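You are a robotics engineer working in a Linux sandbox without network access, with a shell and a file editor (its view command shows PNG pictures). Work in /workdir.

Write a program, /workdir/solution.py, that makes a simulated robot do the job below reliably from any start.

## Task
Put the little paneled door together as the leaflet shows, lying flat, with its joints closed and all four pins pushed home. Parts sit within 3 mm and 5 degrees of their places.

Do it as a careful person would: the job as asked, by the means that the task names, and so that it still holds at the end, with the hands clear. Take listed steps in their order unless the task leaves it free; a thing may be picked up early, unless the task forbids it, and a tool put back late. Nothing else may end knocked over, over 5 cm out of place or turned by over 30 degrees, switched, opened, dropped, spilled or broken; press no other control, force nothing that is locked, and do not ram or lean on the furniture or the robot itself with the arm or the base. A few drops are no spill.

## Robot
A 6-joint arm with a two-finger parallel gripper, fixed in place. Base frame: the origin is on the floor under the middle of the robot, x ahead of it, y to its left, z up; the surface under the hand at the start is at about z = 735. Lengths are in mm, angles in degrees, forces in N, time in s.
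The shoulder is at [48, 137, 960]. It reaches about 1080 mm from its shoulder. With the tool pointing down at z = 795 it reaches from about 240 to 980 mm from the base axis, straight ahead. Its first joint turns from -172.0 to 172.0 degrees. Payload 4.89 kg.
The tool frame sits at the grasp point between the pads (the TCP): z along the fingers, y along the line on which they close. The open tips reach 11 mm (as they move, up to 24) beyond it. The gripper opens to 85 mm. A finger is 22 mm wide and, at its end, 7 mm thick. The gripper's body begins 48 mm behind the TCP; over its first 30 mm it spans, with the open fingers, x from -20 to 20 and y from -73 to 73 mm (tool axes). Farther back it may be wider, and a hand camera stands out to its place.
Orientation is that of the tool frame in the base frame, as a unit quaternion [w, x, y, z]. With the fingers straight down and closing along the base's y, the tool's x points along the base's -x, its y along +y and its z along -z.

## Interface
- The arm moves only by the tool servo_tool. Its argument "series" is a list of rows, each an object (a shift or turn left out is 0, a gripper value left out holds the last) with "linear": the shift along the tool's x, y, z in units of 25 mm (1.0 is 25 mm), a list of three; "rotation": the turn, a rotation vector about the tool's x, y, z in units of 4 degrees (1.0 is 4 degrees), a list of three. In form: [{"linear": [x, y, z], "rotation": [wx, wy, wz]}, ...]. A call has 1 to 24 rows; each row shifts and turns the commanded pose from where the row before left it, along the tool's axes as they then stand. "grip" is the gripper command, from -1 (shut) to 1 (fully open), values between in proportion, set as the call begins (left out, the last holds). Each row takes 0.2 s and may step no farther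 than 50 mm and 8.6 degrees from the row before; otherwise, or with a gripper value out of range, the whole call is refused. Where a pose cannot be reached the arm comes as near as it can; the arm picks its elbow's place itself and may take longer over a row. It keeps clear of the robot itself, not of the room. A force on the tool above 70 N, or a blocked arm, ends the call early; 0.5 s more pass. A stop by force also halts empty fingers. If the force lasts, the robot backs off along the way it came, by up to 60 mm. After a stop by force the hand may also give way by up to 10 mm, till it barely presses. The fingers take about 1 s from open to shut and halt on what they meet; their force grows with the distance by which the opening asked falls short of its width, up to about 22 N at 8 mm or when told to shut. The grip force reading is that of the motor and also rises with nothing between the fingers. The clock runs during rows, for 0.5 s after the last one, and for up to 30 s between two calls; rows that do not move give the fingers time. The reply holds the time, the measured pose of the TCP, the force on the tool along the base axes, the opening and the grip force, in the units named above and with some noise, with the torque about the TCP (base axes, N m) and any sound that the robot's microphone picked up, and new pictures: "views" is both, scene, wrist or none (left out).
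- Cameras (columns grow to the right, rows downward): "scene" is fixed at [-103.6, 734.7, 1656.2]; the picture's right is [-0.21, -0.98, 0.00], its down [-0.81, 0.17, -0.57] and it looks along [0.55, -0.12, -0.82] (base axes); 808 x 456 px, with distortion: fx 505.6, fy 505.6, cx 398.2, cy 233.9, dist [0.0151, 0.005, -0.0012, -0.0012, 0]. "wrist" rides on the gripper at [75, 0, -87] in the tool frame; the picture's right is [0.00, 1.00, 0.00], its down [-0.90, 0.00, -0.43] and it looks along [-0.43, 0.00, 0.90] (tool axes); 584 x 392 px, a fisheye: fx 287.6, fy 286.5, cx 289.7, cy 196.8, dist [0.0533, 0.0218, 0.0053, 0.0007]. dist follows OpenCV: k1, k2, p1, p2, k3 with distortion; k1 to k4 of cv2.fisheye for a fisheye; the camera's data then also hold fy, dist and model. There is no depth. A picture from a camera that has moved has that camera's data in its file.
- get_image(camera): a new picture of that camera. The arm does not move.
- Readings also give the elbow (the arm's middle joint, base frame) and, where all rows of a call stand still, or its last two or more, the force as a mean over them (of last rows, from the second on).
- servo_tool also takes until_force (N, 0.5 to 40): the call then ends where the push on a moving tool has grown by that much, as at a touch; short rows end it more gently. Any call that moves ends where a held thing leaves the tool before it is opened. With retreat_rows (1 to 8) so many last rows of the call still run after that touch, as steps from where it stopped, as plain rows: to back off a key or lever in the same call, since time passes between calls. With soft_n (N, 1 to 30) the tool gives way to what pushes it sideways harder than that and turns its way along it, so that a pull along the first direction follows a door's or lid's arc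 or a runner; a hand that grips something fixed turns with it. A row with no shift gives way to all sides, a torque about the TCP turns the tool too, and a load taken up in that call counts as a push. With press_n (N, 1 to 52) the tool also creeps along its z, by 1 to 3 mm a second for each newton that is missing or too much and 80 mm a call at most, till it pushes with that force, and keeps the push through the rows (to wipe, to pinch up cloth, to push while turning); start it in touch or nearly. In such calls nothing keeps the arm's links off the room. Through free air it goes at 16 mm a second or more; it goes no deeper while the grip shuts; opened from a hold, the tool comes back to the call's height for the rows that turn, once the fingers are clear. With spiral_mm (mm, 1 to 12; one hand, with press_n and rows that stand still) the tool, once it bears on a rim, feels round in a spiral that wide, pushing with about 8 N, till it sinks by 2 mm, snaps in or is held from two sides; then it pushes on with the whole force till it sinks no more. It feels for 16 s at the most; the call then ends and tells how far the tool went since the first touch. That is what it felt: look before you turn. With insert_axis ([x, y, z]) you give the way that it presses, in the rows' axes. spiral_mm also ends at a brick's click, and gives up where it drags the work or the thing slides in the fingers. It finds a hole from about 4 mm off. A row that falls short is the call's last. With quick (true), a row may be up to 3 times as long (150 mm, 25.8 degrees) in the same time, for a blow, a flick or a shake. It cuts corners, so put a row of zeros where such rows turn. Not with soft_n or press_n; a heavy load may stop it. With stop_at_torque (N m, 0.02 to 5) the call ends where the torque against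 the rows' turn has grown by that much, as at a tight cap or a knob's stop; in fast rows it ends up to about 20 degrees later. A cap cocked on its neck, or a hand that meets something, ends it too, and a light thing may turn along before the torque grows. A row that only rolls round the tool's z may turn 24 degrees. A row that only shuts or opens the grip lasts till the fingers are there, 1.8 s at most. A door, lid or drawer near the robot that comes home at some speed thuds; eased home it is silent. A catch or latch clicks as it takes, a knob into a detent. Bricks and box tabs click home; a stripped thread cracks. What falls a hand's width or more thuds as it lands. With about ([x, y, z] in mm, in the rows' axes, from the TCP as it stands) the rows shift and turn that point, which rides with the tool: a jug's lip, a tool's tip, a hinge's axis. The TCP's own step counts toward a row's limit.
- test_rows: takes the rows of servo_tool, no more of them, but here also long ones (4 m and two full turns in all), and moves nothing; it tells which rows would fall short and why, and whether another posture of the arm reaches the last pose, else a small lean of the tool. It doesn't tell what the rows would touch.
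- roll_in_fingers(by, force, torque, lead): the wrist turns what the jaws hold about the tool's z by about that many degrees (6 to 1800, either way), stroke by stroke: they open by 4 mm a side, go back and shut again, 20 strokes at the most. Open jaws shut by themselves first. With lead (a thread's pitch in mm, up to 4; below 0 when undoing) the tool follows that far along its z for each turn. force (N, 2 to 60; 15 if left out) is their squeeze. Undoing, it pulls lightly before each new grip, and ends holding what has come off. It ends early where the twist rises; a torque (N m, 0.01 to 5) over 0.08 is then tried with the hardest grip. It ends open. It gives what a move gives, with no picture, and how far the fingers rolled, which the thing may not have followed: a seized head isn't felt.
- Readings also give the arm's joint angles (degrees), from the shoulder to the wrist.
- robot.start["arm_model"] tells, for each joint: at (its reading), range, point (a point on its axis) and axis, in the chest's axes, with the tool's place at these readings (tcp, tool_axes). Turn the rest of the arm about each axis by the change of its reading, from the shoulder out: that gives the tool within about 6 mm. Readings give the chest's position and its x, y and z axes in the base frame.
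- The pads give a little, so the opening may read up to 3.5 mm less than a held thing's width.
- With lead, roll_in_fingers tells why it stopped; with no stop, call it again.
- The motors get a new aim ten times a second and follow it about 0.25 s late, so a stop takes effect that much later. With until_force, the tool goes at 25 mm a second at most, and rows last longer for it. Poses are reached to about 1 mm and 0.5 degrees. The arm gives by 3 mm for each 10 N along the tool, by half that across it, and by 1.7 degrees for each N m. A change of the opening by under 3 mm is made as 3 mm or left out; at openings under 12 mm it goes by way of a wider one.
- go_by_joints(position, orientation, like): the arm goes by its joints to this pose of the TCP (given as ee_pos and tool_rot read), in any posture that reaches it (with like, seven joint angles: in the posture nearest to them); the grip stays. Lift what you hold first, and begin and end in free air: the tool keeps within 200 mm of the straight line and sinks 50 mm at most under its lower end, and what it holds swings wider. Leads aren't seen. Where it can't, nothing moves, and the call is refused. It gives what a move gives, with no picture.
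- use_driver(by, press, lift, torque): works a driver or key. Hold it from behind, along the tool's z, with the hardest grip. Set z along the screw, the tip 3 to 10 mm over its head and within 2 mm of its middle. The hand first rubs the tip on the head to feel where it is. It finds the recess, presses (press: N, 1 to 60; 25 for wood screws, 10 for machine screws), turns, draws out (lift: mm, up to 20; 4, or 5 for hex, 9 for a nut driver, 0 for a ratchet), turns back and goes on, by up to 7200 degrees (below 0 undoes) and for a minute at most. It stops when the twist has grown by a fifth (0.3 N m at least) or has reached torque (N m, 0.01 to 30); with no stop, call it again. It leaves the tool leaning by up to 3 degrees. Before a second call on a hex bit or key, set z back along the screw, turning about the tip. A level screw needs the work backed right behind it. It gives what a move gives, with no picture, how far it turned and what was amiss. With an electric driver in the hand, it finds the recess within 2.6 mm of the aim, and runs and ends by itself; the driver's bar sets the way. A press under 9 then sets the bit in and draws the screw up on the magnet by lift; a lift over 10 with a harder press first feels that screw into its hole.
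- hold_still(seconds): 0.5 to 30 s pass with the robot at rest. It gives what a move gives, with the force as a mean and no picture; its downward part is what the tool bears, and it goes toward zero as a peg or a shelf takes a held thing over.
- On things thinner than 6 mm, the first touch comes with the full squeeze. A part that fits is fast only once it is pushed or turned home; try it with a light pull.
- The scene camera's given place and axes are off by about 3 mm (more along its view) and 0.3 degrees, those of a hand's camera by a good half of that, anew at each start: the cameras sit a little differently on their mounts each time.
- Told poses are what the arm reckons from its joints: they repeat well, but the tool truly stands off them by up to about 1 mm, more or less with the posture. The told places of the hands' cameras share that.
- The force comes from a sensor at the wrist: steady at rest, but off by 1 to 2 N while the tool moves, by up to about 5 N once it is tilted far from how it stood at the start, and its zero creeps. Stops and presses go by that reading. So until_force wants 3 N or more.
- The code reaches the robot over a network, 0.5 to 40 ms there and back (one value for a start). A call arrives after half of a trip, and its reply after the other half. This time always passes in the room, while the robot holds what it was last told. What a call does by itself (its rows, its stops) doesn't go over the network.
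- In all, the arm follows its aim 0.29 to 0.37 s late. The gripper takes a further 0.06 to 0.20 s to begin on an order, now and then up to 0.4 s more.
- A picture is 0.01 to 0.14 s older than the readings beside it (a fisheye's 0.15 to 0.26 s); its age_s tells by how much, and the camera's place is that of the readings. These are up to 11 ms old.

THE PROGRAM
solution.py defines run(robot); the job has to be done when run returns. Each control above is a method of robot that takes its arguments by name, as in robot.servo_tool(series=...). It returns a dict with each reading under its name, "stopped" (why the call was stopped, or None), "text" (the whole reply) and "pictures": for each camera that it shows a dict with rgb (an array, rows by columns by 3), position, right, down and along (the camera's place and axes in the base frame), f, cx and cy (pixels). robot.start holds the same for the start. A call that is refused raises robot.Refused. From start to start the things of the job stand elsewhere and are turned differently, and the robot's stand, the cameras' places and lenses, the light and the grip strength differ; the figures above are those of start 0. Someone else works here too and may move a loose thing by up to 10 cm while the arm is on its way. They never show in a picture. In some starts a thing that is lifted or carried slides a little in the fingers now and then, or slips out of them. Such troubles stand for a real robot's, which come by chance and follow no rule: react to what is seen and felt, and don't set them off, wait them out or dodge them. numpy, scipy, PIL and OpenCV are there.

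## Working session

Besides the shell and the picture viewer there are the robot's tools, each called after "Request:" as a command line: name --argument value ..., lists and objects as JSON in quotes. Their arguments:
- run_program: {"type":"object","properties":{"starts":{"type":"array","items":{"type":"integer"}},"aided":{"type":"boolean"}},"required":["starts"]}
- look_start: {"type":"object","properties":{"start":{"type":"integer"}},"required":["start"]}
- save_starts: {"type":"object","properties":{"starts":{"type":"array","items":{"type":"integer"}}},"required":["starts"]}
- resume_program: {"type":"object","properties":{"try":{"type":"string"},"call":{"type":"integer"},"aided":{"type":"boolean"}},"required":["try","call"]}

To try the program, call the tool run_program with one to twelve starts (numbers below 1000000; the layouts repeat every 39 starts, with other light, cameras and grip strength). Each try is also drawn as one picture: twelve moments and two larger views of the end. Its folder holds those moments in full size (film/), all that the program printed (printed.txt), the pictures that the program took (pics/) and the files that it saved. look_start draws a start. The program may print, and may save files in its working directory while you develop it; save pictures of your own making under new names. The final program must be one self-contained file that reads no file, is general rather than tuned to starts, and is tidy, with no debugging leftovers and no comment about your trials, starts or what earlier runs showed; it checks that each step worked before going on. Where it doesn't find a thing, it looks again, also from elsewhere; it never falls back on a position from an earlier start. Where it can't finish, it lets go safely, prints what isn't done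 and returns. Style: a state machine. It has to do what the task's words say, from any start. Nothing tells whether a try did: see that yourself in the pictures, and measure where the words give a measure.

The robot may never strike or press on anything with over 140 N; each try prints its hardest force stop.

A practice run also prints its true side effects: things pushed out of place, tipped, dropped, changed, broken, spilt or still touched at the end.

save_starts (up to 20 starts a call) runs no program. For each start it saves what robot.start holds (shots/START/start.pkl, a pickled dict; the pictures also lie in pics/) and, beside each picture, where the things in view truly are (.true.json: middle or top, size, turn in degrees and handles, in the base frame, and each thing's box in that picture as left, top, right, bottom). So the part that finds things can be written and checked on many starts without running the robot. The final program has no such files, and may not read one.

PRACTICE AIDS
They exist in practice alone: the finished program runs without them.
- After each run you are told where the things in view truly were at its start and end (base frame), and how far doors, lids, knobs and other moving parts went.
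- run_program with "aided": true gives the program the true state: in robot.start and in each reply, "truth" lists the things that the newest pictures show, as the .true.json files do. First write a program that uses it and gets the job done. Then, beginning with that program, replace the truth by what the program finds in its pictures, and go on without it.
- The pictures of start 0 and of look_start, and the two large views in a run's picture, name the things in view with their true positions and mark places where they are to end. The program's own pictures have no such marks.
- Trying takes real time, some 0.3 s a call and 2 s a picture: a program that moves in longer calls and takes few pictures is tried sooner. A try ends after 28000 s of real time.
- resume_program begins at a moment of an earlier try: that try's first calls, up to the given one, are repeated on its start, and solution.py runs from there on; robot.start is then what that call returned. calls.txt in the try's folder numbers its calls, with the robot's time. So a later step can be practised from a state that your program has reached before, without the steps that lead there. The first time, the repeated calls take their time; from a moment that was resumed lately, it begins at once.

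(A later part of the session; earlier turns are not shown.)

```bash
cd /workdir && cat src/30_camera.py src/40_things.py src/45_door.py
```

```text
# ----------------------------------------------------------------------------------------------
# Pictures
# ----------------------------------------------------------------------------------------------

MAT_COLOUR = np.array([150.0, 170.0, 140.0], np.float32)


def ramp(values, low, high):
    return np.clip((values - low) / (high - low), 0.0, 1.0)


def gripper_solids(opening):
    """Convex pieces that cover what the wrist camera sees of the gripper."""
    half, tip = opening / 2, tip_reach(opening)
    finger = [box(11, (half, half + 7.5), (tip - 38, tip)),
              box(9, (half + 3, half + 13.5), (tip - 45, tip - 3)),
              box(14, (half, half + 28), (tip - 58, tip - 40)),
              np.vstack([box(18, (half - 2, half + 31), (tip - 60, tip - 50)), box(20, (8, 52), (-80, -70))])]
    return [box(30, 47, (-90, -60))] + finger + [piece * [1, -1, 1] for piece in finger]


def mat_colour(rgb):
    """The colour of the green mat in a picture, which sets its white balance and exposure."""
    colours = cv2.resize(rgb, None, fx=0.2, fy=0.2, interpolation=cv2.INTER_AREA).reshape(-1, 3)
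    colours = colours[colours.min(1) > 40]
    green = colours[:, 1] / np.sqrt(colours[:, 0] * colours[:, 2]) - 0.6 * abs(np.log(colours[:, 0] / colours[:, 2]))
    tint = unit(np.median(colours[green >= np.percentile(green, 94)], 0))
    return np.percentile(colours[norm(unit(colours) - tint) < 0.04], 65, axis=0)


class View:
    """A picture with its camera, split into layers that tell the materials apart."""

    def __init__(self, picture, tool=None, opening=None, mount=None):
        axes = np.array([picture[name] for name in ("right", "down", "along")], float).T
        self.told = Pose(picture["position"], Rotation.from_matrix(axes).as_matrix())
        self.focal = np.array([picture["f"], picture["fy"]], float)
        self.centre = np.array([picture["cx"], picture["cy"]], float)
        self.distortion = np.array(picture["dist"], float)
        self.fisheye = picture["model"] == "fisheye"
        self.tool, self.opening = tool, opening
        rgb = np.asarray(picture["rgb"], np.float32)
        self.layers = self.split(rgb * (MAT_COLOUR / mat_colour(rgb)).astype(np.float32))
        self.correct(mount)

    def correct(self, mount):
        """Applies the camera's place on its mount, if that is known; slack is the error left, in mm."""
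        self.frame, self.slack = (self.told, 3.0) if mount is None else (self.told.nudged(mount), 0.6)
        self.clear = np.pad(np.ones(np.subtract(self.layers["warm"].shape, 6), np.float32), 3)
        if self.tool is not None:
            for solid in gripper_solids(self.opening):
                self.paint(self.clear, self.tool(solid), 0.0, rim=7 if mount is None else 3)

    @staticmethod
    def split(rgb):
        """The first five layers are for edges; the others run from 0 to 1."""
        red, green, blue = cv2.split(cv2.GaussianBlur(rgb, (0, 0), 0.7))
        warm = red - green + 0.3 * (red - blue)
        light = 0.6 * red + 0.4 * green
        dim = red - 1.8 * green
        saturation = (red - blue) / (red + 1)
        hue = (green - blue) / (np.maximum(red - blue, 0) + 8)
        wood = ramp(warm, -5, 30) * ramp(light, 110, 170)
        pale = ramp(light, 150, 205) * ramp(saturation, 0.38, 0.26)
        return {
            "warm": warm, "light": light, "dim": dim, "black": -light, "blue": blue,
            "dark": ramp(light, 175, 115),
            "wood": wood, "pale": pale, "any wood": np.maximum(wood, pale),
            "white": ramp(light, 165, 230) * ramp(saturation, 0.30, 0.17),
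            "walnut": ramp(dim, -125, -90) * ramp(red - green, 2, 14) * ramp(hue, 0.62, 0.45),
            "brass": ramp(blue / (green + 1), 0.58, 0.42) * ramp(green, 80, 110),
            "mat": ramp((green - np.maximum(red, blue)) / (green + 1), 0.02, 0.07),
            "foreign": np.maximum(ramp(warm, 25, 45), ramp(light, 60, 40)),
        }

    def looks_down_on(self, point):
        """Whether the camera is near and steep enough to show the details of a level face there."""
        sight = self.frame.p - point
        return sight @ sight < 620 * sight[2] and sight[2] > 0.45 * norm(sight)

    def project(self, points):
        x, y, z = np.moveaxis(self.frame.local(points), -1, 0)
        k = self.distortion
        if self.fisheye:
            radius = np.hypot(x, y) + 1e-9
            angle = np.minimum(np.arctan2(radius, z), 1.6)
            scale = angle * np.polyval([k[3], k[2], k[1], k[0], 1.0], angle ** 2) / radius
            a, b = x * scale, y * scale
        else:
            a, b = x / np.maximum(z, 1.0), y / np.maximum(z, 1.0)
            r2 = np.minimum(a * a + b * b, 2.0)
            scale = np.polyval([k[4], k[1], k[0], 1.0], r2)
            a, b = (a * scale + 2 * k[2] * a * b + k[3] * (r2 + 2 * a * a),
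                    b * scale + 2 * k[3] * a * b + k[2] * (r2 + 2 * b * b))
        return np.stack([a, b], -1) * self.focal + self.centre

    def outline(self, solid, pitch):
        """Points along the silhouette of a convex solid, each with the direction of its edge.

        They run so that the solid lies to the right of the direction in the picture.
        """
        local = self.frame.local(solid)
        plane = local[:, :2] / np.maximum(local[:, 2:], 5.0)
        corners = solid[cv2.convexHull(plane.astype(np.float32), returnPoints=False)[:, 0]]
        edges = np.roll(corners, -1, 0) - corners
        counts = np.maximum(np.rint(norm(edges) / pitch).astype(int), 1)
        edge = np.repeat(np.arange(len(edges)), counts)
        along = (np.arange(len(edge)) - (np.cumsum(counts) - counts)[edge] + 0.5) / counts[edge]
        return corners[edge] + along[:, None] * edges[edge], unit(edges)[edge]

    def paint(self, canvas, solid, value, rim=0):
        """Fills a convex solid's silhouette, grown by rim pixels."""
        if self.frame.local(solid)[:, 2].max() < 5:
            return
        points, _ = self.outline(solid, 2.0)
        polygon = [np.rint(16 * self.project(points)).astype(np.int32)]
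        cv2.fillPoly(canvas, polygon, value, shift=4)
        if rim:
            cv2.polylines(canvas, polygon, True, value, thickness=2 * rim, shift=4)

    @staticmethod
    def read(image, pixels):
        """An image's values at the pixels; zero outside it."""
        count = pixels.size // 2
        rows = np.zeros((count // 512 + 1, 512, 2), np.float32)
        rows.reshape(-1, 2)[:count] = pixels.reshape(-1, 2)
        return cv2.remap(image, rows, None, cv2.INTER_LINEAR).ravel()[:count].reshape(pixels.shape[:-1])

    def sample(self, layer, points):
        """A layer's values at points of the room, and which of them the gripper leaves in view."""
        pixels = self.project(points)
        return self.read(self.layers[layer], pixels), self.read(self.clear, pixels) > 0.99

    def edges(self, layer, points, ways, span):
        """Looks within span pixels across an outline for the steepest fall of a layer.

        Gives the outward normals in the picture, the offsets of the falls along them, their
        strengths, and which of the points are in view.
        """
        pixels = self.project(points)
        tangents = unit(self.project(points + 0.3 * ways) - pixels)
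        normals = np.stack([tangents[:, 1], -tangents[:, 0]], 1)
        steps = np.arange(-span - 1.5, span + 1.6, 0.5)
        across = pixels[:, None] + steps[:, None] * normals[:, None]
        profile = sum(self.read(self.layers[layer], across + shift * tangents[:, None]) for shift in (-1, 0, 1)) / 3
        fall = profile[:, :-4] - profile[:, 4:]
        peaks = (fall[:, 1:-1] >= fall[:, :-2]) & (fall[:, 1:-1] > fall[:, 2:])
        best = np.argmax(peaks * fall[:, 1:-1] * (1 - 0.4 * (steps[3:-3] / span) ** 2), 1)
        row = np.arange(len(best))
        before, peak, after = (fall[row, best + i] for i in range(3))
        offsets = steps[3:-3][best] + 0.25 * (after - before) / np.maximum(2 * peak - before - after, 1e-3)
        seen = self.read(self.clear, across[:, [1, len(steps) // 2, -2]]).min(1) > 0.99
        return normals, offsets, peak * peaks[row, best], seen

    def gradient(self, points, normals):
        """How many pixels the points move along the normals for each mm along the room's axes."""
        moved = self.project(points[:, None] + 0.1 * np.eye(3)) - self.project(points)[:, None]
        return np.einsum("nij,nj->ni", moved, normals) / 0.1


# ----------------------------------------------------------------------------------------------
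# The things on the bench
# ----------------------------------------------------------------------------------------------

THICKNESS = 22.0
HOLE_RADIUS = 4.0
PIN_SHANK, PIN_LENGTH = 20.0, 33.0
PIN_HEAD = (PIN_SHANK + PIN_LENGTH) / 2
LEVEL, STANDING, SOCKETED, UPRIGHT = [0, 1, 5], [0, 1], [2], [0, 1, 2]
LEANING, PINCHED, PERCHED = [0, 1, 2, 3, 4], [0, 1, 2, 4], [0, 1, 2, 3, 4, 5]


class Thing:
    """A thing of some kind at a pose.

    freedom lists the steps of Pose.nudged that a fit may take.  slot is its place in the door,
    once it has been seen to sit there.  socket is the (thing, index) of the hole that a pin is in.
    """

    def __init__(self, kind, pose, freedom=LEVEL):
        self.kind, self.pose, self.freedom = kind, pose, freedom
        self.groove_evidence = 0.0
        self.slot = self.socket = None
        self.likeness = None

    def distance(self, points):
        local = self.pose.local(points)
        return np.min([solid.distance(local) for solid in self.kind.bodies], 0)

    def entry(self, eye, points):
        eye, points = self.pose.local(eye), self.pose.local(points)
        return np.min([solid.entry(eye, points) for solid in self.kind.bodies], 0)

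    def mouth(self, index):
        return self.pose(self.kind.holes[index])

    @property
    def stance(self):
        """A level frame at its middle that turns with it."""
        if self.kind is not PIN:
            return flat(*self.middle, self.pose.yaw)
        return flat(*self.middle, heading(self.pose.axes[:, 2]) if self.freedom is LEANING else 0.0)

    @property
    def bulk(self):
        return self.pose(self.kind.bulk)

    @property
    def middle(self):
        return self.pose([0, 0, PIN_HEAD if self.kind is PIN else THICKNESS / 2])


class Kind:
    """The shape and look of a sort of thing.

    Its frame lies on the bench under its middle, with x along its length.  edge names the layer
    in which its outline shows.  marks are (layer, points) pairs that must all be seen on it; the
    first is its main face.  rims are (layer, points, ways) that run round dark spots on its top.
    It is the same again when turned by symmetry.
    """

    def __init__(self, name, solids, edge, marks, holes=(), fittings=(), rims=(), symmetry=360):
        self.name, self.solids, self.edge, self.symmetry = name, solids, edge, symmetry
        self.bodies = list(solids) + list(fittings)
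        self.holes = np.array(holes, float).reshape(-1, 3)
        self.marks, self.rims = list(marks), list(rims)
        for hole in self.holes:
            rim = ring(*hole, HOLE_RADIUS, 12)
            self.rims.append(("light", rim, unit(np.cross(UP, rim - hole))))
        if len(holes):
            self.marks.append(("dark", np.vstack([ring(*hole, 1.5, 4) for hole in self.holes])))
        corners = np.vstack([solid.points for solid in self.bodies])
        self.size = corners.max(0)
        inner = lattice(*self.size[:2], (0, self.size[2]), self.size[0] / 12 + 3)
        self.bulk = np.vstack([corners, inner[Thing(self, flat(0, 0)).distance(inner) < 0.1]])


def face(x, y, z, pitch=10):
    return lattice(x, y, (z, z), pitch)


def both_ends(points):
    return np.vstack([points, points * [-1, 1, 1]])


def hinge_leaf(x):
    """The front and side edges of a brass hinge leaf."""
    edges = [((x - 14, x + 14), (3.8, 3.8), [1, 0, 0]), ((x + 16,) * 2, (6, 15), [0, 1, 0]), ((x - 16,) * 2, (6, 15), [0, -1, 0])]
    return [("blue", face(x, y, THICKNESS + 0.5, 3), np.array([way], float)) for x, y, way in edges]


def stile(name, mark, **features):
    """The groove of a stile is on its -y side."""
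    return Kind(name, [Solid(box(110, 20, (0, THICKNESS)))], "warm",
                [("wood", both_ends(face((22, 78), (-15, -3), THICKNESS))), mark],
                holes=[(90, -5, THICKNESS), (-90, -5, THICKNESS)], **features)


def rail(name, drilled):
    """The one groove of a drilled rail is on its +y side."""
    tenon = np.vstack([box((45, 71), 13, (7.5, 14.5)), box((74, 74), 10, (9.5, 12.5))])
    marks = [("wood", face(38, 14, THICKNESS)), ("wood", both_ends(face((68, 68), 7, 14.5, 4)))]
    if not drilled:
        marks.append(("wood", both_ends(ring(60, 0, 14.5, 1.5, 4))))
    return Kind(name, [Solid(box(45, 20, (0, THICKNESS))), Solid(tenon), Solid(-tenon * [1, 1, -1])], "warm",
                marks, holes=[(60, 0, 14.5), (-60, 0, 14.5)] * drilled, symmetry=360 if drilled else 180)


BATTEN = Kind("batten", [Solid(box(129, 12.7, (0, 14)))], "warm",
              [("wood", face(118, (3, 8), 14))], symmetry=180)
HINGE_STILE = stile("hinge stile", ("brass", both_ends(face((40, 60), (9, 15), 23, 5))),
                    rims=hinge_leaf(50) + hinge_leaf(-50))
KNOB_STILE = stile("knob stile", ("walnut", ring(0, 0, 43, 5, 8)),
                   fittings=[Solid(turned((THICKNESS, 11), (43, 11)))])
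END_RAIL = rail("end rail", True)
MIDDLE_RAIL = rail("middle rail", False)
PANEL = Kind("panel", [Solid(box(49.8, 30, (8.8, 13.2))), Solid(box(43, 23, (0, THICKNESS)))], "light",
             [("pale", face(37, 17, THICKNESS))], symmetry=180)
HOLDER = Kind("pin holder", [Solid(box(38, 38, (0, 30)))], "warm",
              [("any wood", np.vstack([face(32, 5, 30), face(5, 32, 30)]))],
              holes=box(22, 22, (30, 30))[::2], symmetry=90)
PIN = Kind("pin", [Solid(turned((PIN_SHANK, 7), (PIN_LENGTH - 1.3, 7), (PIN_LENGTH, 5.7))),
                   Solid(turned((0, 2.3), (3, 3.7), (PIN_SHANK, 3.7)))],
           "dim", [("walnut", np.vstack([ring(0, 0, PIN_HEAD, 4.5, 8), turned((PIN_HEAD, 0))[:1]]))])
LEAFLET = Kind("leaflet", [Solid(box(210, (0, 193), (0, 0)), box(210, (95, 98), (265, 265)))], "light",
               [("white", lattice(200, (1.5, 1.5), (4.5, 4.5), 15))])
STOCK = {HINGE_STILE: 1, BATTEN: 1, KNOB_STILE: 1, HOLDER: 1, END_RAIL: 2, MIDDLE_RAIL: 1, PANEL: 2, PIN: 4}


def first_hit(view, points, things):
    """Where the lines of sight through the points first meet one of the things (1 is at the point)."""
    eye, hits = view.frame.p, np.full(len(points), np.inf)
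    ways = unit(points - eye)
    for thing in things:
        if len(points) and norm(np.cross(thing.middle - eye, ways)).min() < norm(thing.kind.size):
            hits = np.minimum(hits, thing.entry(eye, points))
    return hits


def outline_fit(view, thing, others, span):
    """Compares a thing's outline and rims with a picture.

    Gives, for the outline points in view: the points, their offsets in pixels to the edges found,
    whether an edge was found, and View.gradient there.
    """
    kind, eye, found = thing.kind, view.frame.p, []
    distance = norm(thing.middle - eye)
    if view.frame.local(thing.middle)[2] < 0.35 * distance:
        return None
    pixel = distance / view.focal[0]
    curves = [(kind.edge, *view.outline(thing.pose(solid.points), max(3.5 * pixel, 2.0)), False) for solid in kind.solids]
    curves += [(layer, thing.pose(points), ways @ thing.pose.axes.T, True) for layer, points, ways in kind.rims]
    for layer, points, ways, is_rim in curves:
        reach = min(span, 0.8 * HOLE_RADIUS / pixel) if is_rim else span
        normals, offsets, strengths, seen = view.edges(layer, points, ways, max(reach, 2.0))
        gradient = view.gradient(points, normals)
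        for gap in (1.5,) if is_rim else (1.5, 4.0):
            beside = points + gap * gradient / (gradient ** 2).sum(1)[:, None]
            in_front = 1 - 4.0 / distance
            seen &= first_hit(view, beside, others) > (in_front if is_rim or kind is PIN else 1e9)
            seen &= thing.entry(eye, beside) > (in_front if is_rim else 1e9)
        found.append((points[seen], offsets[seen], strengths[seen] > 12, gradient[seen]))
    return [np.concatenate(column) for column in zip(*found)]


def motion_terms(points, gradient, frame):
    """The change of the offsets for each unit of a step of the frame that carries the points."""
    turning = np.radians(np.cross(points - frame.p, gradient))
    return np.hstack([gradient @ frame.axes, turning @ frame.axes])


def trust(offsets, found, span):
    return found / (1 + (offsets / max(0.6, 0.3 * span)) ** 2) ** 2


def refine(thing, views, others, spans, doubt):
    """Moves a thing until its outline lies on the edges in the pictures.

    doubt is how far, in mm, its ends may be from where they are thought to be.
    """
    free = thing.freedom
    stiffness = (np.repeat([1.0, np.radians(thing.kind.size.max())], 3)[free] / doubt) ** 2
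    moved = np.zeros(6)
    for span in spans:
        normal, pull = np.diag(stiffness), -stiffness * moved[free]
        for view in views:
            fit = outline_fit(view, thing, others, span)
            if fit:
                points, offsets, found, gradient = fit
                terms = motion_terms(points, gradient, thing.pose)[:, free]
                weighted = terms.T * trust(offsets, found, span)
                normal, pull = normal + weighted @ terms, pull + weighted @ offsets
        step = np.zeros(6)
        step[free] = np.linalg.solve(normal, pull)
        thing.pose, moved = thing.pose.nudged(step), moved + step


def mark_scores(thing, views, others):
    """For each of a thing's marks: the mean of its layer there, and how much of it is in view."""
    scores = []
    for layer, points in thing.kind.marks:
        points, total, count = thing.pose(points), 0.0, 0
        for view in views:
            values, seen = view.sample(layer, points)
            seen &= first_hit(view, points, others) > 0.995
            if thing.kind is not PIN:
                seen &= thing.entry(view.frame.p, points) > 0.98
            total, count = total + values[seen].sum(), count + seen.sum()
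        scores.append((total / max(count, 1), count / len(points)))
    return scores


def outline_score(thing, views, others):
    """The share of a thing's outline that lies on edges; a few stray points count for little."""
    close = [np.ones(10)]
    for view in views:
        fit = outline_fit(view, thing, others, 2.5 + round(view.slack))
        if fit:
            _, offsets, found, gradient = fit
            close.append(found & (abs(offsets) < 0.9 + view.slack * norm(gradient)))
    return np.concatenate(close).mean()


def likeness(thing, views, others):
    """How well the pictures bear a thing out, from 0 to 1, or None if they show too little of it."""
    marks = mark_scores(thing, views, others)
    if marks[0][1] < 0.5:
        return None
    return min([outline_score(thing, views, others)] + [1.4 * value for value, share in marks if share > 0.3])


def calibrate(things, views, spans=(8, 6, 4, 2.5, 2.5)):
    """Fits the things and the wrist camera's place on its mount together; gives the mount's step.

    Each picture may also be off by a little of its own, as the arm is in each posture.
    """
    sizes = np.cumsum([0, 6] + [3] * len(views) + [len(thing.freedom) for thing in things])
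    blocks = [np.arange(a, b) for a, b in zip(sizes, sizes[1:])]
    cameras = sizes[len(views) + 1]
    doubts = np.r_[2.0, 2.0, 2.0, 0.2, 0.2, 0.2, np.full(3 * len(views), 0.3), np.full(sizes[-1] - cameras, 5.0)]
    state = np.zeros(sizes[-1])
    for span in spans:
        normal, pull = np.diag(doubts ** -2), -state / doubts ** 2
        for view, own in zip(views, blocks[1:]):
            view.frame = view.told.nudged(state[:6])
            view.frame.p += state[own]
            for thing, block in zip(things, blocks[1 + len(views):]):
                fit = outline_fit(view, thing, [other for other in things if other is not thing], span)
                if fit:
                    points, offsets, found, gradient = fit
                    terms = np.hstack([-motion_terms(points, gradient, view.frame), -gradient,
                                       motion_terms(points, gradient, thing.pose)[:, thing.freedom]])
                    weighted = terms.T * trust(offsets, found, span) * (1.0 if thing.kind.edge == "warm" else 0.1)
                    index = np.r_[blocks[0], own, block]
                    normal[np.ix_(index, index)] += weighted @ terms
                    pull[index] += weighted @ offsets
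        change = np.linalg.solve(normal, pull)
        state[:cameras] += change[:cameras]
        for thing, block in zip(things, blocks[1 + len(views):]):
            step = np.zeros(6)
            step[thing.freedom] = change[block]
            thing.pose = thing.pose.nudged(step)
    for view in views:
        view.correct(state[:6])
    return state[:6]


def groove_evidence(rail, views, others):
    """Above zero if an end rail shows the dark band of a groove on its +y side and none on the other."""
    evidence = 0.0
    for view, side in itertools.product(views, (1, -1)):
        lip, groove = (rail.pose(lattice(36, (20 * side,) * 2, (z, z), 3)) for z in (5.5, 12))
        (bright, seen), (dark, _) = view.sample("light", lip), view.sample("light", groove)
        seen &= (first_hit(view, lip, others) > 0.99) & (bright > 10)
        facing = rail.pose.local(view.frame.p) * [1, side, 1] - [0, 20, 0]
        if view.slack < 1 and facing[1] > 0 and seen.sum() > 8:
            pixels = norm(view.project(groove) - view.project(lip)).mean() * facing[1] / norm(facing[:2])
            darkening = 1 - dark[seen].mean() / bright[seen].mean()
            evidence += side * ramp(pixels, 1.5, 4.0) * np.clip(darkening / 0.08, -1, 1)
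    return evidence


def pad_offset(view):
    """Where a picture shows the middle between the open pads, along the tool's y."""
    offsets = []
    for side in (1, -1):
        points = view.tool(lattice(8, (side * view.opening / 2,) * 2, (tip_reach(view.opening),) * 2, 2))
        ways = np.tile(side * view.tool.axes[:, 0], (len(points), 1))
        normals, found, _, _ = view.edges("black", points, ways, 8)
        offsets.append(np.median(found / (view.gradient(points, normals) @ view.tool.axes[:, 1])))
    return np.mean(offsets)


# ----------------------------------------------------------------------------------------------
# The door
# ----------------------------------------------------------------------------------------------

class Slot:
    """The place of a flat part in the door; the part slides into it along the door's y.

    It is laid down run_up short of its place, slid in the fingers, and pushed with the fingertips
    over the last push_length.  lane is the half width that the part and the fingers need.
    """

    def __init__(self, kind, x, y, yaw, run_up, push_length, lane, play=1.0, side_play=2.4):
        self.kind, self.pose = kind, flat(x, y, 0, yaw)
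        self.run_up, self.push_length, self.play, self.side_play = run_up, push_length, play, side_play
        self.half_width, depth, _ = abs(self.pose.axes @ kind.size)
        self.lane = Solid(box((x - lane, x + lane), (y - run_up - depth - 10, y + depth), (-5, 60)))

    def poses(self, door, short=0.0):
        """The poses that the part may have when it is still short of its place by that much."""
        return [door * flat(0, -short) * self.pose * flat(0, 0, 0, turn) for turn in range(0, 360, self.kind.symmetry)]

    def error(self, door, thing):
        """How far a part is beside its place, short of it, and turned."""
        beside, ahead, _ = door.local(thing.pose.p) - self.pose.p
        return beside, -ahead, wrap(thing.pose.yaw - door.yaw - self.pose.yaw, self.kind.symmetry)

    def nearest(self, door, thing, short):
        """That one of poses() which a part reaches with the least turning."""
        return min(self.poses(door, short), key=lambda pose: abs(wrap(pose.yaw - thing.pose.yaw)))

    def suits(self, thing):
        return thing.kind is self.kind and thing.freedom is LEVEL

    def lined_up(self, door, thing):
        beside, short, turn = self.error(door, thing)
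        return self.suits(thing) and abs(beside) < self.side_play + 6 and -5 < short < self.run_up + 12 and abs(turn) < 6

    def seats(self, door, thing, slack=0.0):
        beside, short, turn = self.error(door, thing)
        skew = abs(np.radians(turn)) * self.kind.size[0] * (self.kind.size[0] > 100)
        return (self.suits(thing) and abs(beside) < self.side_play + slack and abs(turn) < 3 + slack
                and -3.0 - slack < short + skew < self.play + slack)


BATTEN_PLACE = flat(0, 32.7)
HINGE_SLOT = Slot(HINGE_STILE, 0, 0, 0, run_up=30, push_length=45, lane=120, play=3.0, side_play=12.0)
RAIL_SLOTS = [Slot(kind, x, -65, yaw, run_up=40, push_length=0, lane=46)
              for kind, x, yaw in ((MIDDLE_RAIL, 0, 90), (END_RAIL, -90, -90), (END_RAIL, 90, 90))]
PANEL_SLOTS = [Slot(PANEL, x, -65, 90, run_up=132, push_length=76, lane=57, play=1.6, side_play=4.0) for x in (-45, 45)]
KNOB_SLOT = Slot(KNOB_STILE, 0, -130, 180, run_up=43, push_length=0, lane=120, play=1.2)
SLOTS = RAIL_SLOTS + PANEL_SLOTS + [KNOB_SLOT]
PINNED_SLOTS = RAIL_SLOTS[:0:-1]  # in the order of the hinge stile's holes
```

```bash
cd /workdir && cat src/50_bench.py
```

```text
# ----------------------------------------------------------------------------------------------
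# What is known of the bench
# ----------------------------------------------------------------------------------------------

BENCH_HEIGHT = 735.0
CLUTTER_HEIGHT = 48.0
UNLIKELY, LIKELY, CERTAIN, PLAIN = 0.35, 0.6, 0.75, 0.86


class Chart:
    """A grid on the bench, onto which the layers of several pictures are laid."""

    def __init__(self, frame, x, y, pitch):
        self.frame, self.pitch = frame, pitch
        self.corner = np.array([x[0], y[0]], float)
        ticks = [np.arange(low, high, pitch) for low, high in (x, y)]
        self.points = frame(np.stack(np.meshgrid(*ticks, [0.0], indexing="ij"), -1)[:, :, 0])

    def cells(self, points):
        """Points as (column, row) of the grid, the way View.read takes them."""
        return ((self.frame.local(points)[..., :2] - self.corner) / self.pitch)[..., ::-1]

    def layers(self, views, names, height, hiding=(), unseen=0.0):
        """The layers at that height; steep and near sights count most, those of hiding things not at all.

        Spots that no picture shows get the value unseen.
        """
        points = self.points + height * UP
        sums, weights = np.full((len(names), *points.shape[:2]), 1e-3 * unseen), 1e-3
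        for view in views:
            clear = view.clear.copy()
            for thing in hiding:
                for solid in thing.kind.bodies:
                    view.paint(clear, thing.pose(solid.points), 0.0, rim=2)
            pixels, sight = view.project(points), view.frame.p - points
            weight = view.read(clear, pixels) * (sight[..., 2] / norm(sight)) ** 2 * 300 / norm(sight)
            sums += [weight * view.read(view.layers[name], pixels) for name in names]
            weights = weights + weight
        return dict(zip(names, (sums / weights).astype(np.float32)))

    def distances(self, free):
        """How far each cell is from the nearest one that is not free."""
        return np.minimum(cv2.distanceTransform(free, cv2.DIST_L2, 5), 500) * self.pitch

    def peaks(self, score, least, apart, count):
        """The cells of the highest scores, best first."""
        score = score.copy()
        for _ in range(count):
            row, column = np.unravel_index(np.argmax(score), score.shape)
            if score[row, column] < least:
                return
            cv2.circle(score, (int(column), int(row)), int(apart / self.pitch), -1.0, -1)
            yield row, column

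    def matches(self, kind, layers, count=6):
        """The level poses at which a kind's shape fits the layers best."""
        span = np.ceil((norm(kind.size[:2]) + 9) / self.pitch) * self.pitch
        ticks = np.arange(-span, span + 0.1, self.pitch)
        grid = np.stack(np.meshgrid(ticks, ticks, [THICKNESS / 2], indexing="ij"), -1)[:, :, 0]
        main = kind.marks[0][0]
        badges = [mark for mark in kind.marks if mark[0] in ("brass", "walnut")]
        yaws = np.arange(0, kind.symmetry if badges else min(kind.symmetry, 180), 4.0)
        best, best_yaw = np.full(self.points.shape[:2], -1.0, np.float32), 0.0
        for yaw in yaws:
            distance = Thing(kind, flat(0, 0, 0, yaw)).distance(grid)
            inside, outside = distance < -1, (distance > 3) & (distance < 9)
            score = cv2.filter2D(layers[main], -1, inside / inside.sum() - outside / outside.sum())
            for name, points in badges:
                kernel = np.zeros(inside.shape)
                cells = np.rint((points @ about_z(yaw).T + span)[:, :2] / self.pitch).astype(int)
                np.add.at(kernel, tuple(cells.T), 0.5 / len(cells))
                score += cv2.filter2D(layers[name], -1, kernel) - 0.3
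            best, best_yaw = np.maximum(best, score), np.where(score > best, yaw, best_yaw)
        return [Pose(self.points[cell], about_z(self.frame.yaw + best_yaw[cell]))
                for cell in self.peaks(best, 0.2, 16, count)]


def fitted(thing, views, others, spans=(7, 4, 2.5, 2.5), doubt=5.0):
    """Refines a guessed thing; gives its likeness and the thing."""
    refine(thing, views, others, spans, doubt)
    return likeness(thing, views, others) or 0.0, thing


def credible(score, thing):
    """Whether a close look has borne a thing out; a dark pin in a shadow shows less of its outline."""
    return (score or 0.0) >= (LIKELY if thing.kind is PIN else CERTAIN)


def best_of(scored):
    return max(scored, key=lambda pair: pair[0], default=(0.0, None))


def ranked(scored, least):
    return sorted((pair for pair in scored if pair[0] >= least), key=lambda pair: -pair[0])


def pin_pose(head, axis):
    """A pin from the middle of its head and the direction from its tip to its head."""
    turn = np.cross(UP, axis)
    return Pose(head - PIN_HEAD * axis, rotation(unit(turn) * np.degrees(np.arctan2(norm(turn), axis[2]))))


class Bench:
    """The things on the bench, kept up to date from the pictures.

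    home is the door's frame when its hinge stile lies against the batten.
    """

    def __init__(self):
        self.things = []
        self.mount = self.home = self.chart = self.leaflet = self.room = self.clutter = None

    def all(self, *kinds):
        return [thing for thing in self.things if thing.kind in kinds]

    def one(self, kind):
        return self.all(kind)[0]

    def besides(self, *things):
        return [thing for thing in self.things if thing not in things]

    def obstacles(self, *ignoring):
        return self.besides(*ignoring) + [self.leaflet] * (self.leaflet is not None)

    def loose(self):
        return [thing for thing in self.things if thing.kind not in (BATTEN, HOLDER) and not self.joined(thing)]

    def joined(self, thing):
        """Whether a thing is in the door, or partly in."""
        if thing.kind is PIN:
            return thing.socket is not None and thing.socket[0].kind is not HOLDER
        if thing.kind is HINGE_STILE:
            return thing.slot is not None or any(map(self.part_in, SLOTS))
        door = self.one(HINGE_STILE).pose
        return any(slot.lined_up(door, thing) and slot.error(door, thing)[1] < slot.run_up - 16 for slot in SLOTS)

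    def loose_pins(self):
        return [pin for pin in self.all(PIN) if not self.joined(pin)]

    def perched(self):
        return [thing for thing in self.things if thing.freedom is PERCHED]

    def doubtful(self):
        """What the last pictures hardly bore out; flat things are excused while a missing one may lie on them."""
        excused = any(kind is not PIN for kind in self.missing())
        return [thing for thing in self.besides(*self.all(BATTEN))
                if not thing.slot and (thing.likeness or 0) < PLAIN and (thing.kind is PIN or not excused)]

    def forget(self, *things):
        """Drops things from what is known, together with those that they hold; gives all of them."""
        gone = list(things)
        if any(thing.kind is HINGE_STILE for thing in gone):
            gone += [thing for thing in self.besides(*gone) if thing.slot]
        gone += [thing for thing in self.besides(*gone) if thing.socket and thing.socket[0] in gone]
        self.things = self.besides(*gone)
        return gone

    def missing(self):
        return [kind for kind, count in STOCK.items() for _ in range(count - len(self.all(kind)))]

    def frame_of(self, slot):
        """The frame that a slot is given in."""
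        return self.home if slot is HINGE_SLOT else self.one(HINGE_STILE).pose

    def part_in(self, slot):
        return next((thing for thing in self.things if thing.slot is slot), None)

    def pin_in(self, socket):
        return next((thing for thing in self.things if thing.socket == socket), None)

    def in_lane(self, slot, part):
        """The things, other than the door and the part, that are in the way into a slot."""
        frame = self.frame_of(slot)
        return [thing for thing in self.besides(part, *self.all(BATTEN)) if not self.joined(thing)
                and slot.lane.distance(frame.local(thing.bulk)).min() < (5 if thing.kind is PIN else 0)]

    def overtravel(self):
        """How far beyond its place a part is pushed, so that the batten is sure to stop the door."""
        return 3.5 + np.clip(-self.home.local(self.one(HINGE_STILE).pose.p)[1], 0.0, 30.0)

    def clutter_gap(self, points, radii):
        if self.clutter is None:
            return np.inf
        cells = np.clip(self.chart.cells(points), 0, np.subtract(self.clutter.shape[::-1], 1))
        return (np.maximum(View.read(self.clutter, cells) - 1, points[:, 2] - BENCH_HEIGHT - CLUTTER_HEIGHT) - radii).min()

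    def adopt(self, base):
        """Sets the work place by the batten, whose front faces the robot's base."""
        pose = self.one(BATTEN).pose
        self.home = pose * flat(0, 0, 0, 0 if pose.local(base)[1] < 0 else 180) * BATTEN_PLACE.inverse()
        self.one(BATTEN).pose = self.home * BATTEN_PLACE
        self.chart = Chart(self.home, (-450, 450), (-390, 230), 2.0)

    def update(self, views):
        """Fits the known things to new pictures; drops and returns those that are no longer there."""
        gone = []
        closed = self.part_in(KNOB_SLOT) is not None
        for thing in sorted(self.besides(*self.all(BATTEN)), key=lambda thing: list(STOCK).index(thing.kind)):
            if thing.socket:
                self.seat(thing, thing.socket)
            if closed and thing.slot in RAIL_SLOTS + PANEL_SLOTS:
                thing.pose = thing.slot.poses(self.frame_of(thing.slot))[0]
            elif not self.follow(thing, views):
                gone.append(thing)
        gone = self.forget(*gone)
        self.note_slots()
        return gone

    def follow(self, thing, views):
        """Fits one thing anew where the pictures show it well; False if they show that it is gone."""
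        others, before = self.besides(thing), thing.pose
        views = [view for view in views if view.looks_down_on(thing.middle)]
        thing.likeness = likeness(thing, views, others)
        if thing.likeness is None:
            return True
        score = fitted(thing, views, others, doubt=0.5 if thing.slot else 1.5)[0]
        if score >= max(LIKELY, thing.likeness - 0.1):
            thing.likeness = score
            if thing.kind is END_RAIL and thing.slot is None:
                self.orient(thing, views)
        else:
            thing.pose = before
        return max(score, thing.likeness) >= UNLIKELY

    def note_slots(self):
        """Marks the flat parts that sit in their places, and unmarks those that have left them."""
        if self.home is None or not self.all(HINGE_STILE):
            return
        for slot in [HINGE_SLOT] + SLOTS:
            frame, part = self.frame_of(slot), self.part_in(slot)
            if part and not slot.seats(frame, part, slack=1.5):
                part.slot = None
            for thing in self.all(slot.kind):
                if thing.slot is None and slot.seats(frame, thing):
                    thing.slot = slot

    @staticmethod
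    def seat(pin, socket):
        """Stands a pin in a hole, at the height that it has."""
        x, y, z = socket[0].mouth(socket[1])
        pin.pose, pin.socket, pin.freedom = flat(x, y, max(pin.pose.p[2], z - PIN_SHANK)), socket, SOCKETED

    def support(self, pin):
        """Works out whether a pin stands on its head, on its tip or in a hole."""
        if pin.pose.tilt > 160:
            pin.pose, pin.freedom = Pose([*pin.middle[:2], BENCH_HEIGHT + PIN_LENGTH], rotation([180, 0, 0])), STANDING
        elif pin.freedom is UPRIGHT:
            for owner in self.all(HINGE_STILE, KNOB_STILE, HOLDER):
                for index in range(len(owner.kind.holes)):
                    if norm((owner.mouth(index) - pin.pose.p)[:2]) < 5:
                        return self.seat(pin, (owner, index))
            if abs(pin.pose.p[2] - BENCH_HEIGHT) < 2.5:
                pin.pose, pin.freedom = flat(*pin.pose.p[:2], BENCH_HEIGHT), STANDING

    def orient(self, rail, views):
        rail.groove_evidence += groove_evidence(rail, views, self.besides(rail))
        if rail.groove_evidence < 0:
            rail.pose, rail.groove_evidence = rail.pose * flat(0, 0, 0, 180), -rail.groove_evidence

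    def search(self, views, least, kinds=tuple(STOCK)[:-1]):
        """Takes up the missing flat things that have that likeness, looking first at their places in the door."""
        for kind, guesses in itertools.product(kinds, (self.joined_parts, self.level_parts)):
            for score, thing in ranked(guesses(kind, views), least) if kind in self.missing() else ():
                self.admit(score, thing)
        self.note_slots()
        for rail in self.all(END_RAIL):
            if rail.slot is None and rail.groove_evidence == 0:
                self.orient(rail, views)

    def has_room_for(self, thing):
        """Whether such a thing is still missing, and would not be inside another one."""
        return thing.kind in self.missing() and not any(
            other.distance(thing.middle) < 5 * (other.kind is thing.kind) or thing.distance(other.middle) < 0
            for other in self.obstacles())

    def admit(self, score, thing):
        if self.has_room_for(thing):
            self.things.append(thing)
            thing.likeness = score

    def joined_parts(self, kind, views):
        places = [BATTEN_PLACE] * (kind is BATTEN) + [slot.pose for slot in SLOTS if slot.kind is kind]
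        return [fitted(Thing(kind, stile.pose * place), views, self.things)
                for stile in self.all(HINGE_STILE) for place in places]

    def shapes(self, kind, views, height, unseen):
        """The level poses at which the pictures show a kind's shape at that height, outside the known things."""
        layers = self.chart.layers(views, list({name for name, _ in kind.marks}), height, self.obstacles(), unseen)
        turns = (0, 180) if kind is KNOB_STILE else (0,)
        return [pose * flat(0, 0, 0, turn) for pose in self.chart.matches(kind, layers) for turn in turns]

    def level_parts(self, kind, views):
        return [fitted(Thing(kind, pose), views, self.things)
                for pose in self.shapes(kind, views, min(kind.size[2], THICKNESS), 0.0)]

    def perched_parts(self, kind, views):
        """Guesses at a part that rests on other things, aslant or flat."""
        slants = [Pose([0, 0, 23], rotation(turn)) for turn in ([22, 0, 0], [-22, 0, 0], [0, 16, 0], [0, -16, 0])]
        rests = {33: slants + [flat(0, 0, 18)], 48: [flat(0, 0, 33), flat(0, 0, 41)]}
        return [self.fit_part(kind, pose * rest * flat(0, 0, -THICKNESS / 2), views)
                for height in rests for pose in self.shapes(kind, views, height, 0.5) for rest in rests[height]]

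    def fit_part(self, kind, pose, views):
        """Fits a flat part freely, and lays it on the bench if that is where it comes out."""
        score, part = fitted(Thing(kind, pose, PERCHED), views, self.things, (12, 9, 6, 4, 2.5, 2.5), 12.0)
        if part.pose.tilt < 3 and part.pose.p[2] < BENCH_HEIGHT + 3:
            return fitted(Thing(kind, flat(*part.pose.p[:2], BENCH_HEIGHT, part.pose.yaw)), views, self.things)
        return score * (part.bulk[:, 2].min() > BENCH_HEIGHT - 5), part

    def guesses(self, kind, views, least):
        """Things of a kind that the pictures seem to show and that are not yet known, as (likeness, thing), best first."""
        found = self.pins(views) if kind is PIN else self.level_parts(kind, views) + self.perched_parts(kind, views)
        distinct = []
        for score, thing in ranked(found, least):
            if all(norm(thing.middle - other.middle) > 8 for _, other in distinct):
                distinct.append((score, thing))
        return distinct[:8]

    def pins(self, views):
        heights = (7.0, 17.0, 27.0, 37.0, 47.0)
        radius = norm(lattice(18, 18, (0, 0), self.chart.pitch)).reshape(19, 19)
        disc, around = radius < 6.5, (radius > 12) & (radius < 18)
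        scores = [cv2.filter2D(self.chart.layers(views, ["walnut"], height, self.all(PIN))["walnut"], -1,
                               disc / disc.sum() - around / around.sum()) for height in heights]
        level = np.argmax(scores, 0)
        knobs = [thing.middle[:2] for thing in self.all(KNOB_STILE)]
        guesses = []
        for cell in self.chart.peaks(np.max(scores, 0), 0.3, 12, 16):
            head = self.chart.points[cell] + heights[level[cell]] * UP
            if all(norm(head[:2] - knob) > 22 for knob in knobs):
                guesses.append(self.fit_pin(head, views))
        return guesses

    def fit_pin(self, head, views):
        """The best account of a pin whose head is seen near that point: upright, leaning, lying or on its head."""
        eyes = [view.frame.p - head for view in views if view.sample("walnut", head[None])[1][0]]
        sight = sum(eye / norm(eye) ** 3 for eye in eyes) + 1e-9 * UP

        def guess(axis, height):
            return pin_pose(head + sight * (BENCH_HEIGHT + height - head[2]) / sight[2], axis)

        def walnut(pose):
            samples = [view.sample("walnut", pose(lattice(0, 0, (2, 32), 3))) for view in views]
            return sum(values[seen].sum() for values, seen in samples)

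        poses = [guess(UP, height) for height in {PIN_HEAD, max(PIN_HEAD, head[2] - BENCH_HEIGHT)}]
        score, pin = best_of(fitted(Thing(PIN, pose, UPRIGHT), views, self.things) for pose in poses)
        options = [(score * (pin.pose.p[2] > BENCH_HEIGHT - 4), pin)]
        for tilt in np.radians([40, 80, 178]) if options[0][0] < 0.9 else ():
            axes = [about_z(yaw) @ [np.sin(tilt), 0, np.cos(tilt)] for yaw in range(0, 360, 15)]
            pose = max((guess(axis, max(7.0, 2.5 + PIN_HEAD * axis[2])) for axis in axes), key=walnut)
            score, pin = fitted(Thing(PIN, pose, LEANING), views, self.things, (6, 5, 4, 3, 2.5, 2.5))
            if pin.pose.tilt > 15:
                options.append((score - 0.08, pin))
        score, pin = best_of(options)
        self.support(pin)
        return score, pin

    def find_leaflet(self, views):
        """Finds the leaflet's bottom edge behind the batten, and then where the white ends on it."""
        def white(points):
            samples = [view.sample("white", points) for view in views]
            return sum((values - 0.4) * seen for values, seen in samples) / (0.5 + sum(seen for _, seen in samples))

        poses = [self.chart.frame * flat(0, y, 0, yaw) for y in range(50, 150, 3) for yaw in range(-10, 11)]
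        above, before = (white(np.array([pose(lattice(120, (y, y), (z, z), 8)) for pose in poses]))
                         for y, z in ((2, 5.5), (-4, 0)))
        pose = poses[np.argmax((above - before).mean(1))]
        strip = lattice(450, (3, 3), (8, 8), 4)
        middle = strip[np.argmax(np.convolve(white(pose(strip)), np.ones(105), "same"))]
        score, leaflet = fitted(Thing(LEAFLET, pose * flat(middle[0], 0)), views, self.things)
        if score >= LIKELY:
            self.leaflet = leaflet

    def map_room(self, views):
        """Charts how far each spot is from the edge of the job's mat and from other people's things."""
        layers = self.chart.layers(views, ["mat"], 0.0, self.things)
        square = np.ones((5, 5), np.uint8)
        green = cv2.morphologyEx((layers["mat"] > 0.5).astype(np.uint8), cv2.MORPH_OPEN, square)
        mat = cv2.fillConvexPoly(np.zeros_like(green), cv2.convexHull(cv2.findNonZero(green)), 1)
        foreign = self.chart.layers(views, ["foreign"], 12.0, self.obstacles())["foreign"] > 0.6
        foreign[:, :np.argmax(mat.mean(0) > 0.3) + 6] = False
        foreign = cv2.morphologyEx(foreign.astype(np.uint8), cv2.MORPH_OPEN, square)
        self.room, self.clutter = self.chart.distances(mat * (1 - foreign)), self.chart.distances(1 - foreign)
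```

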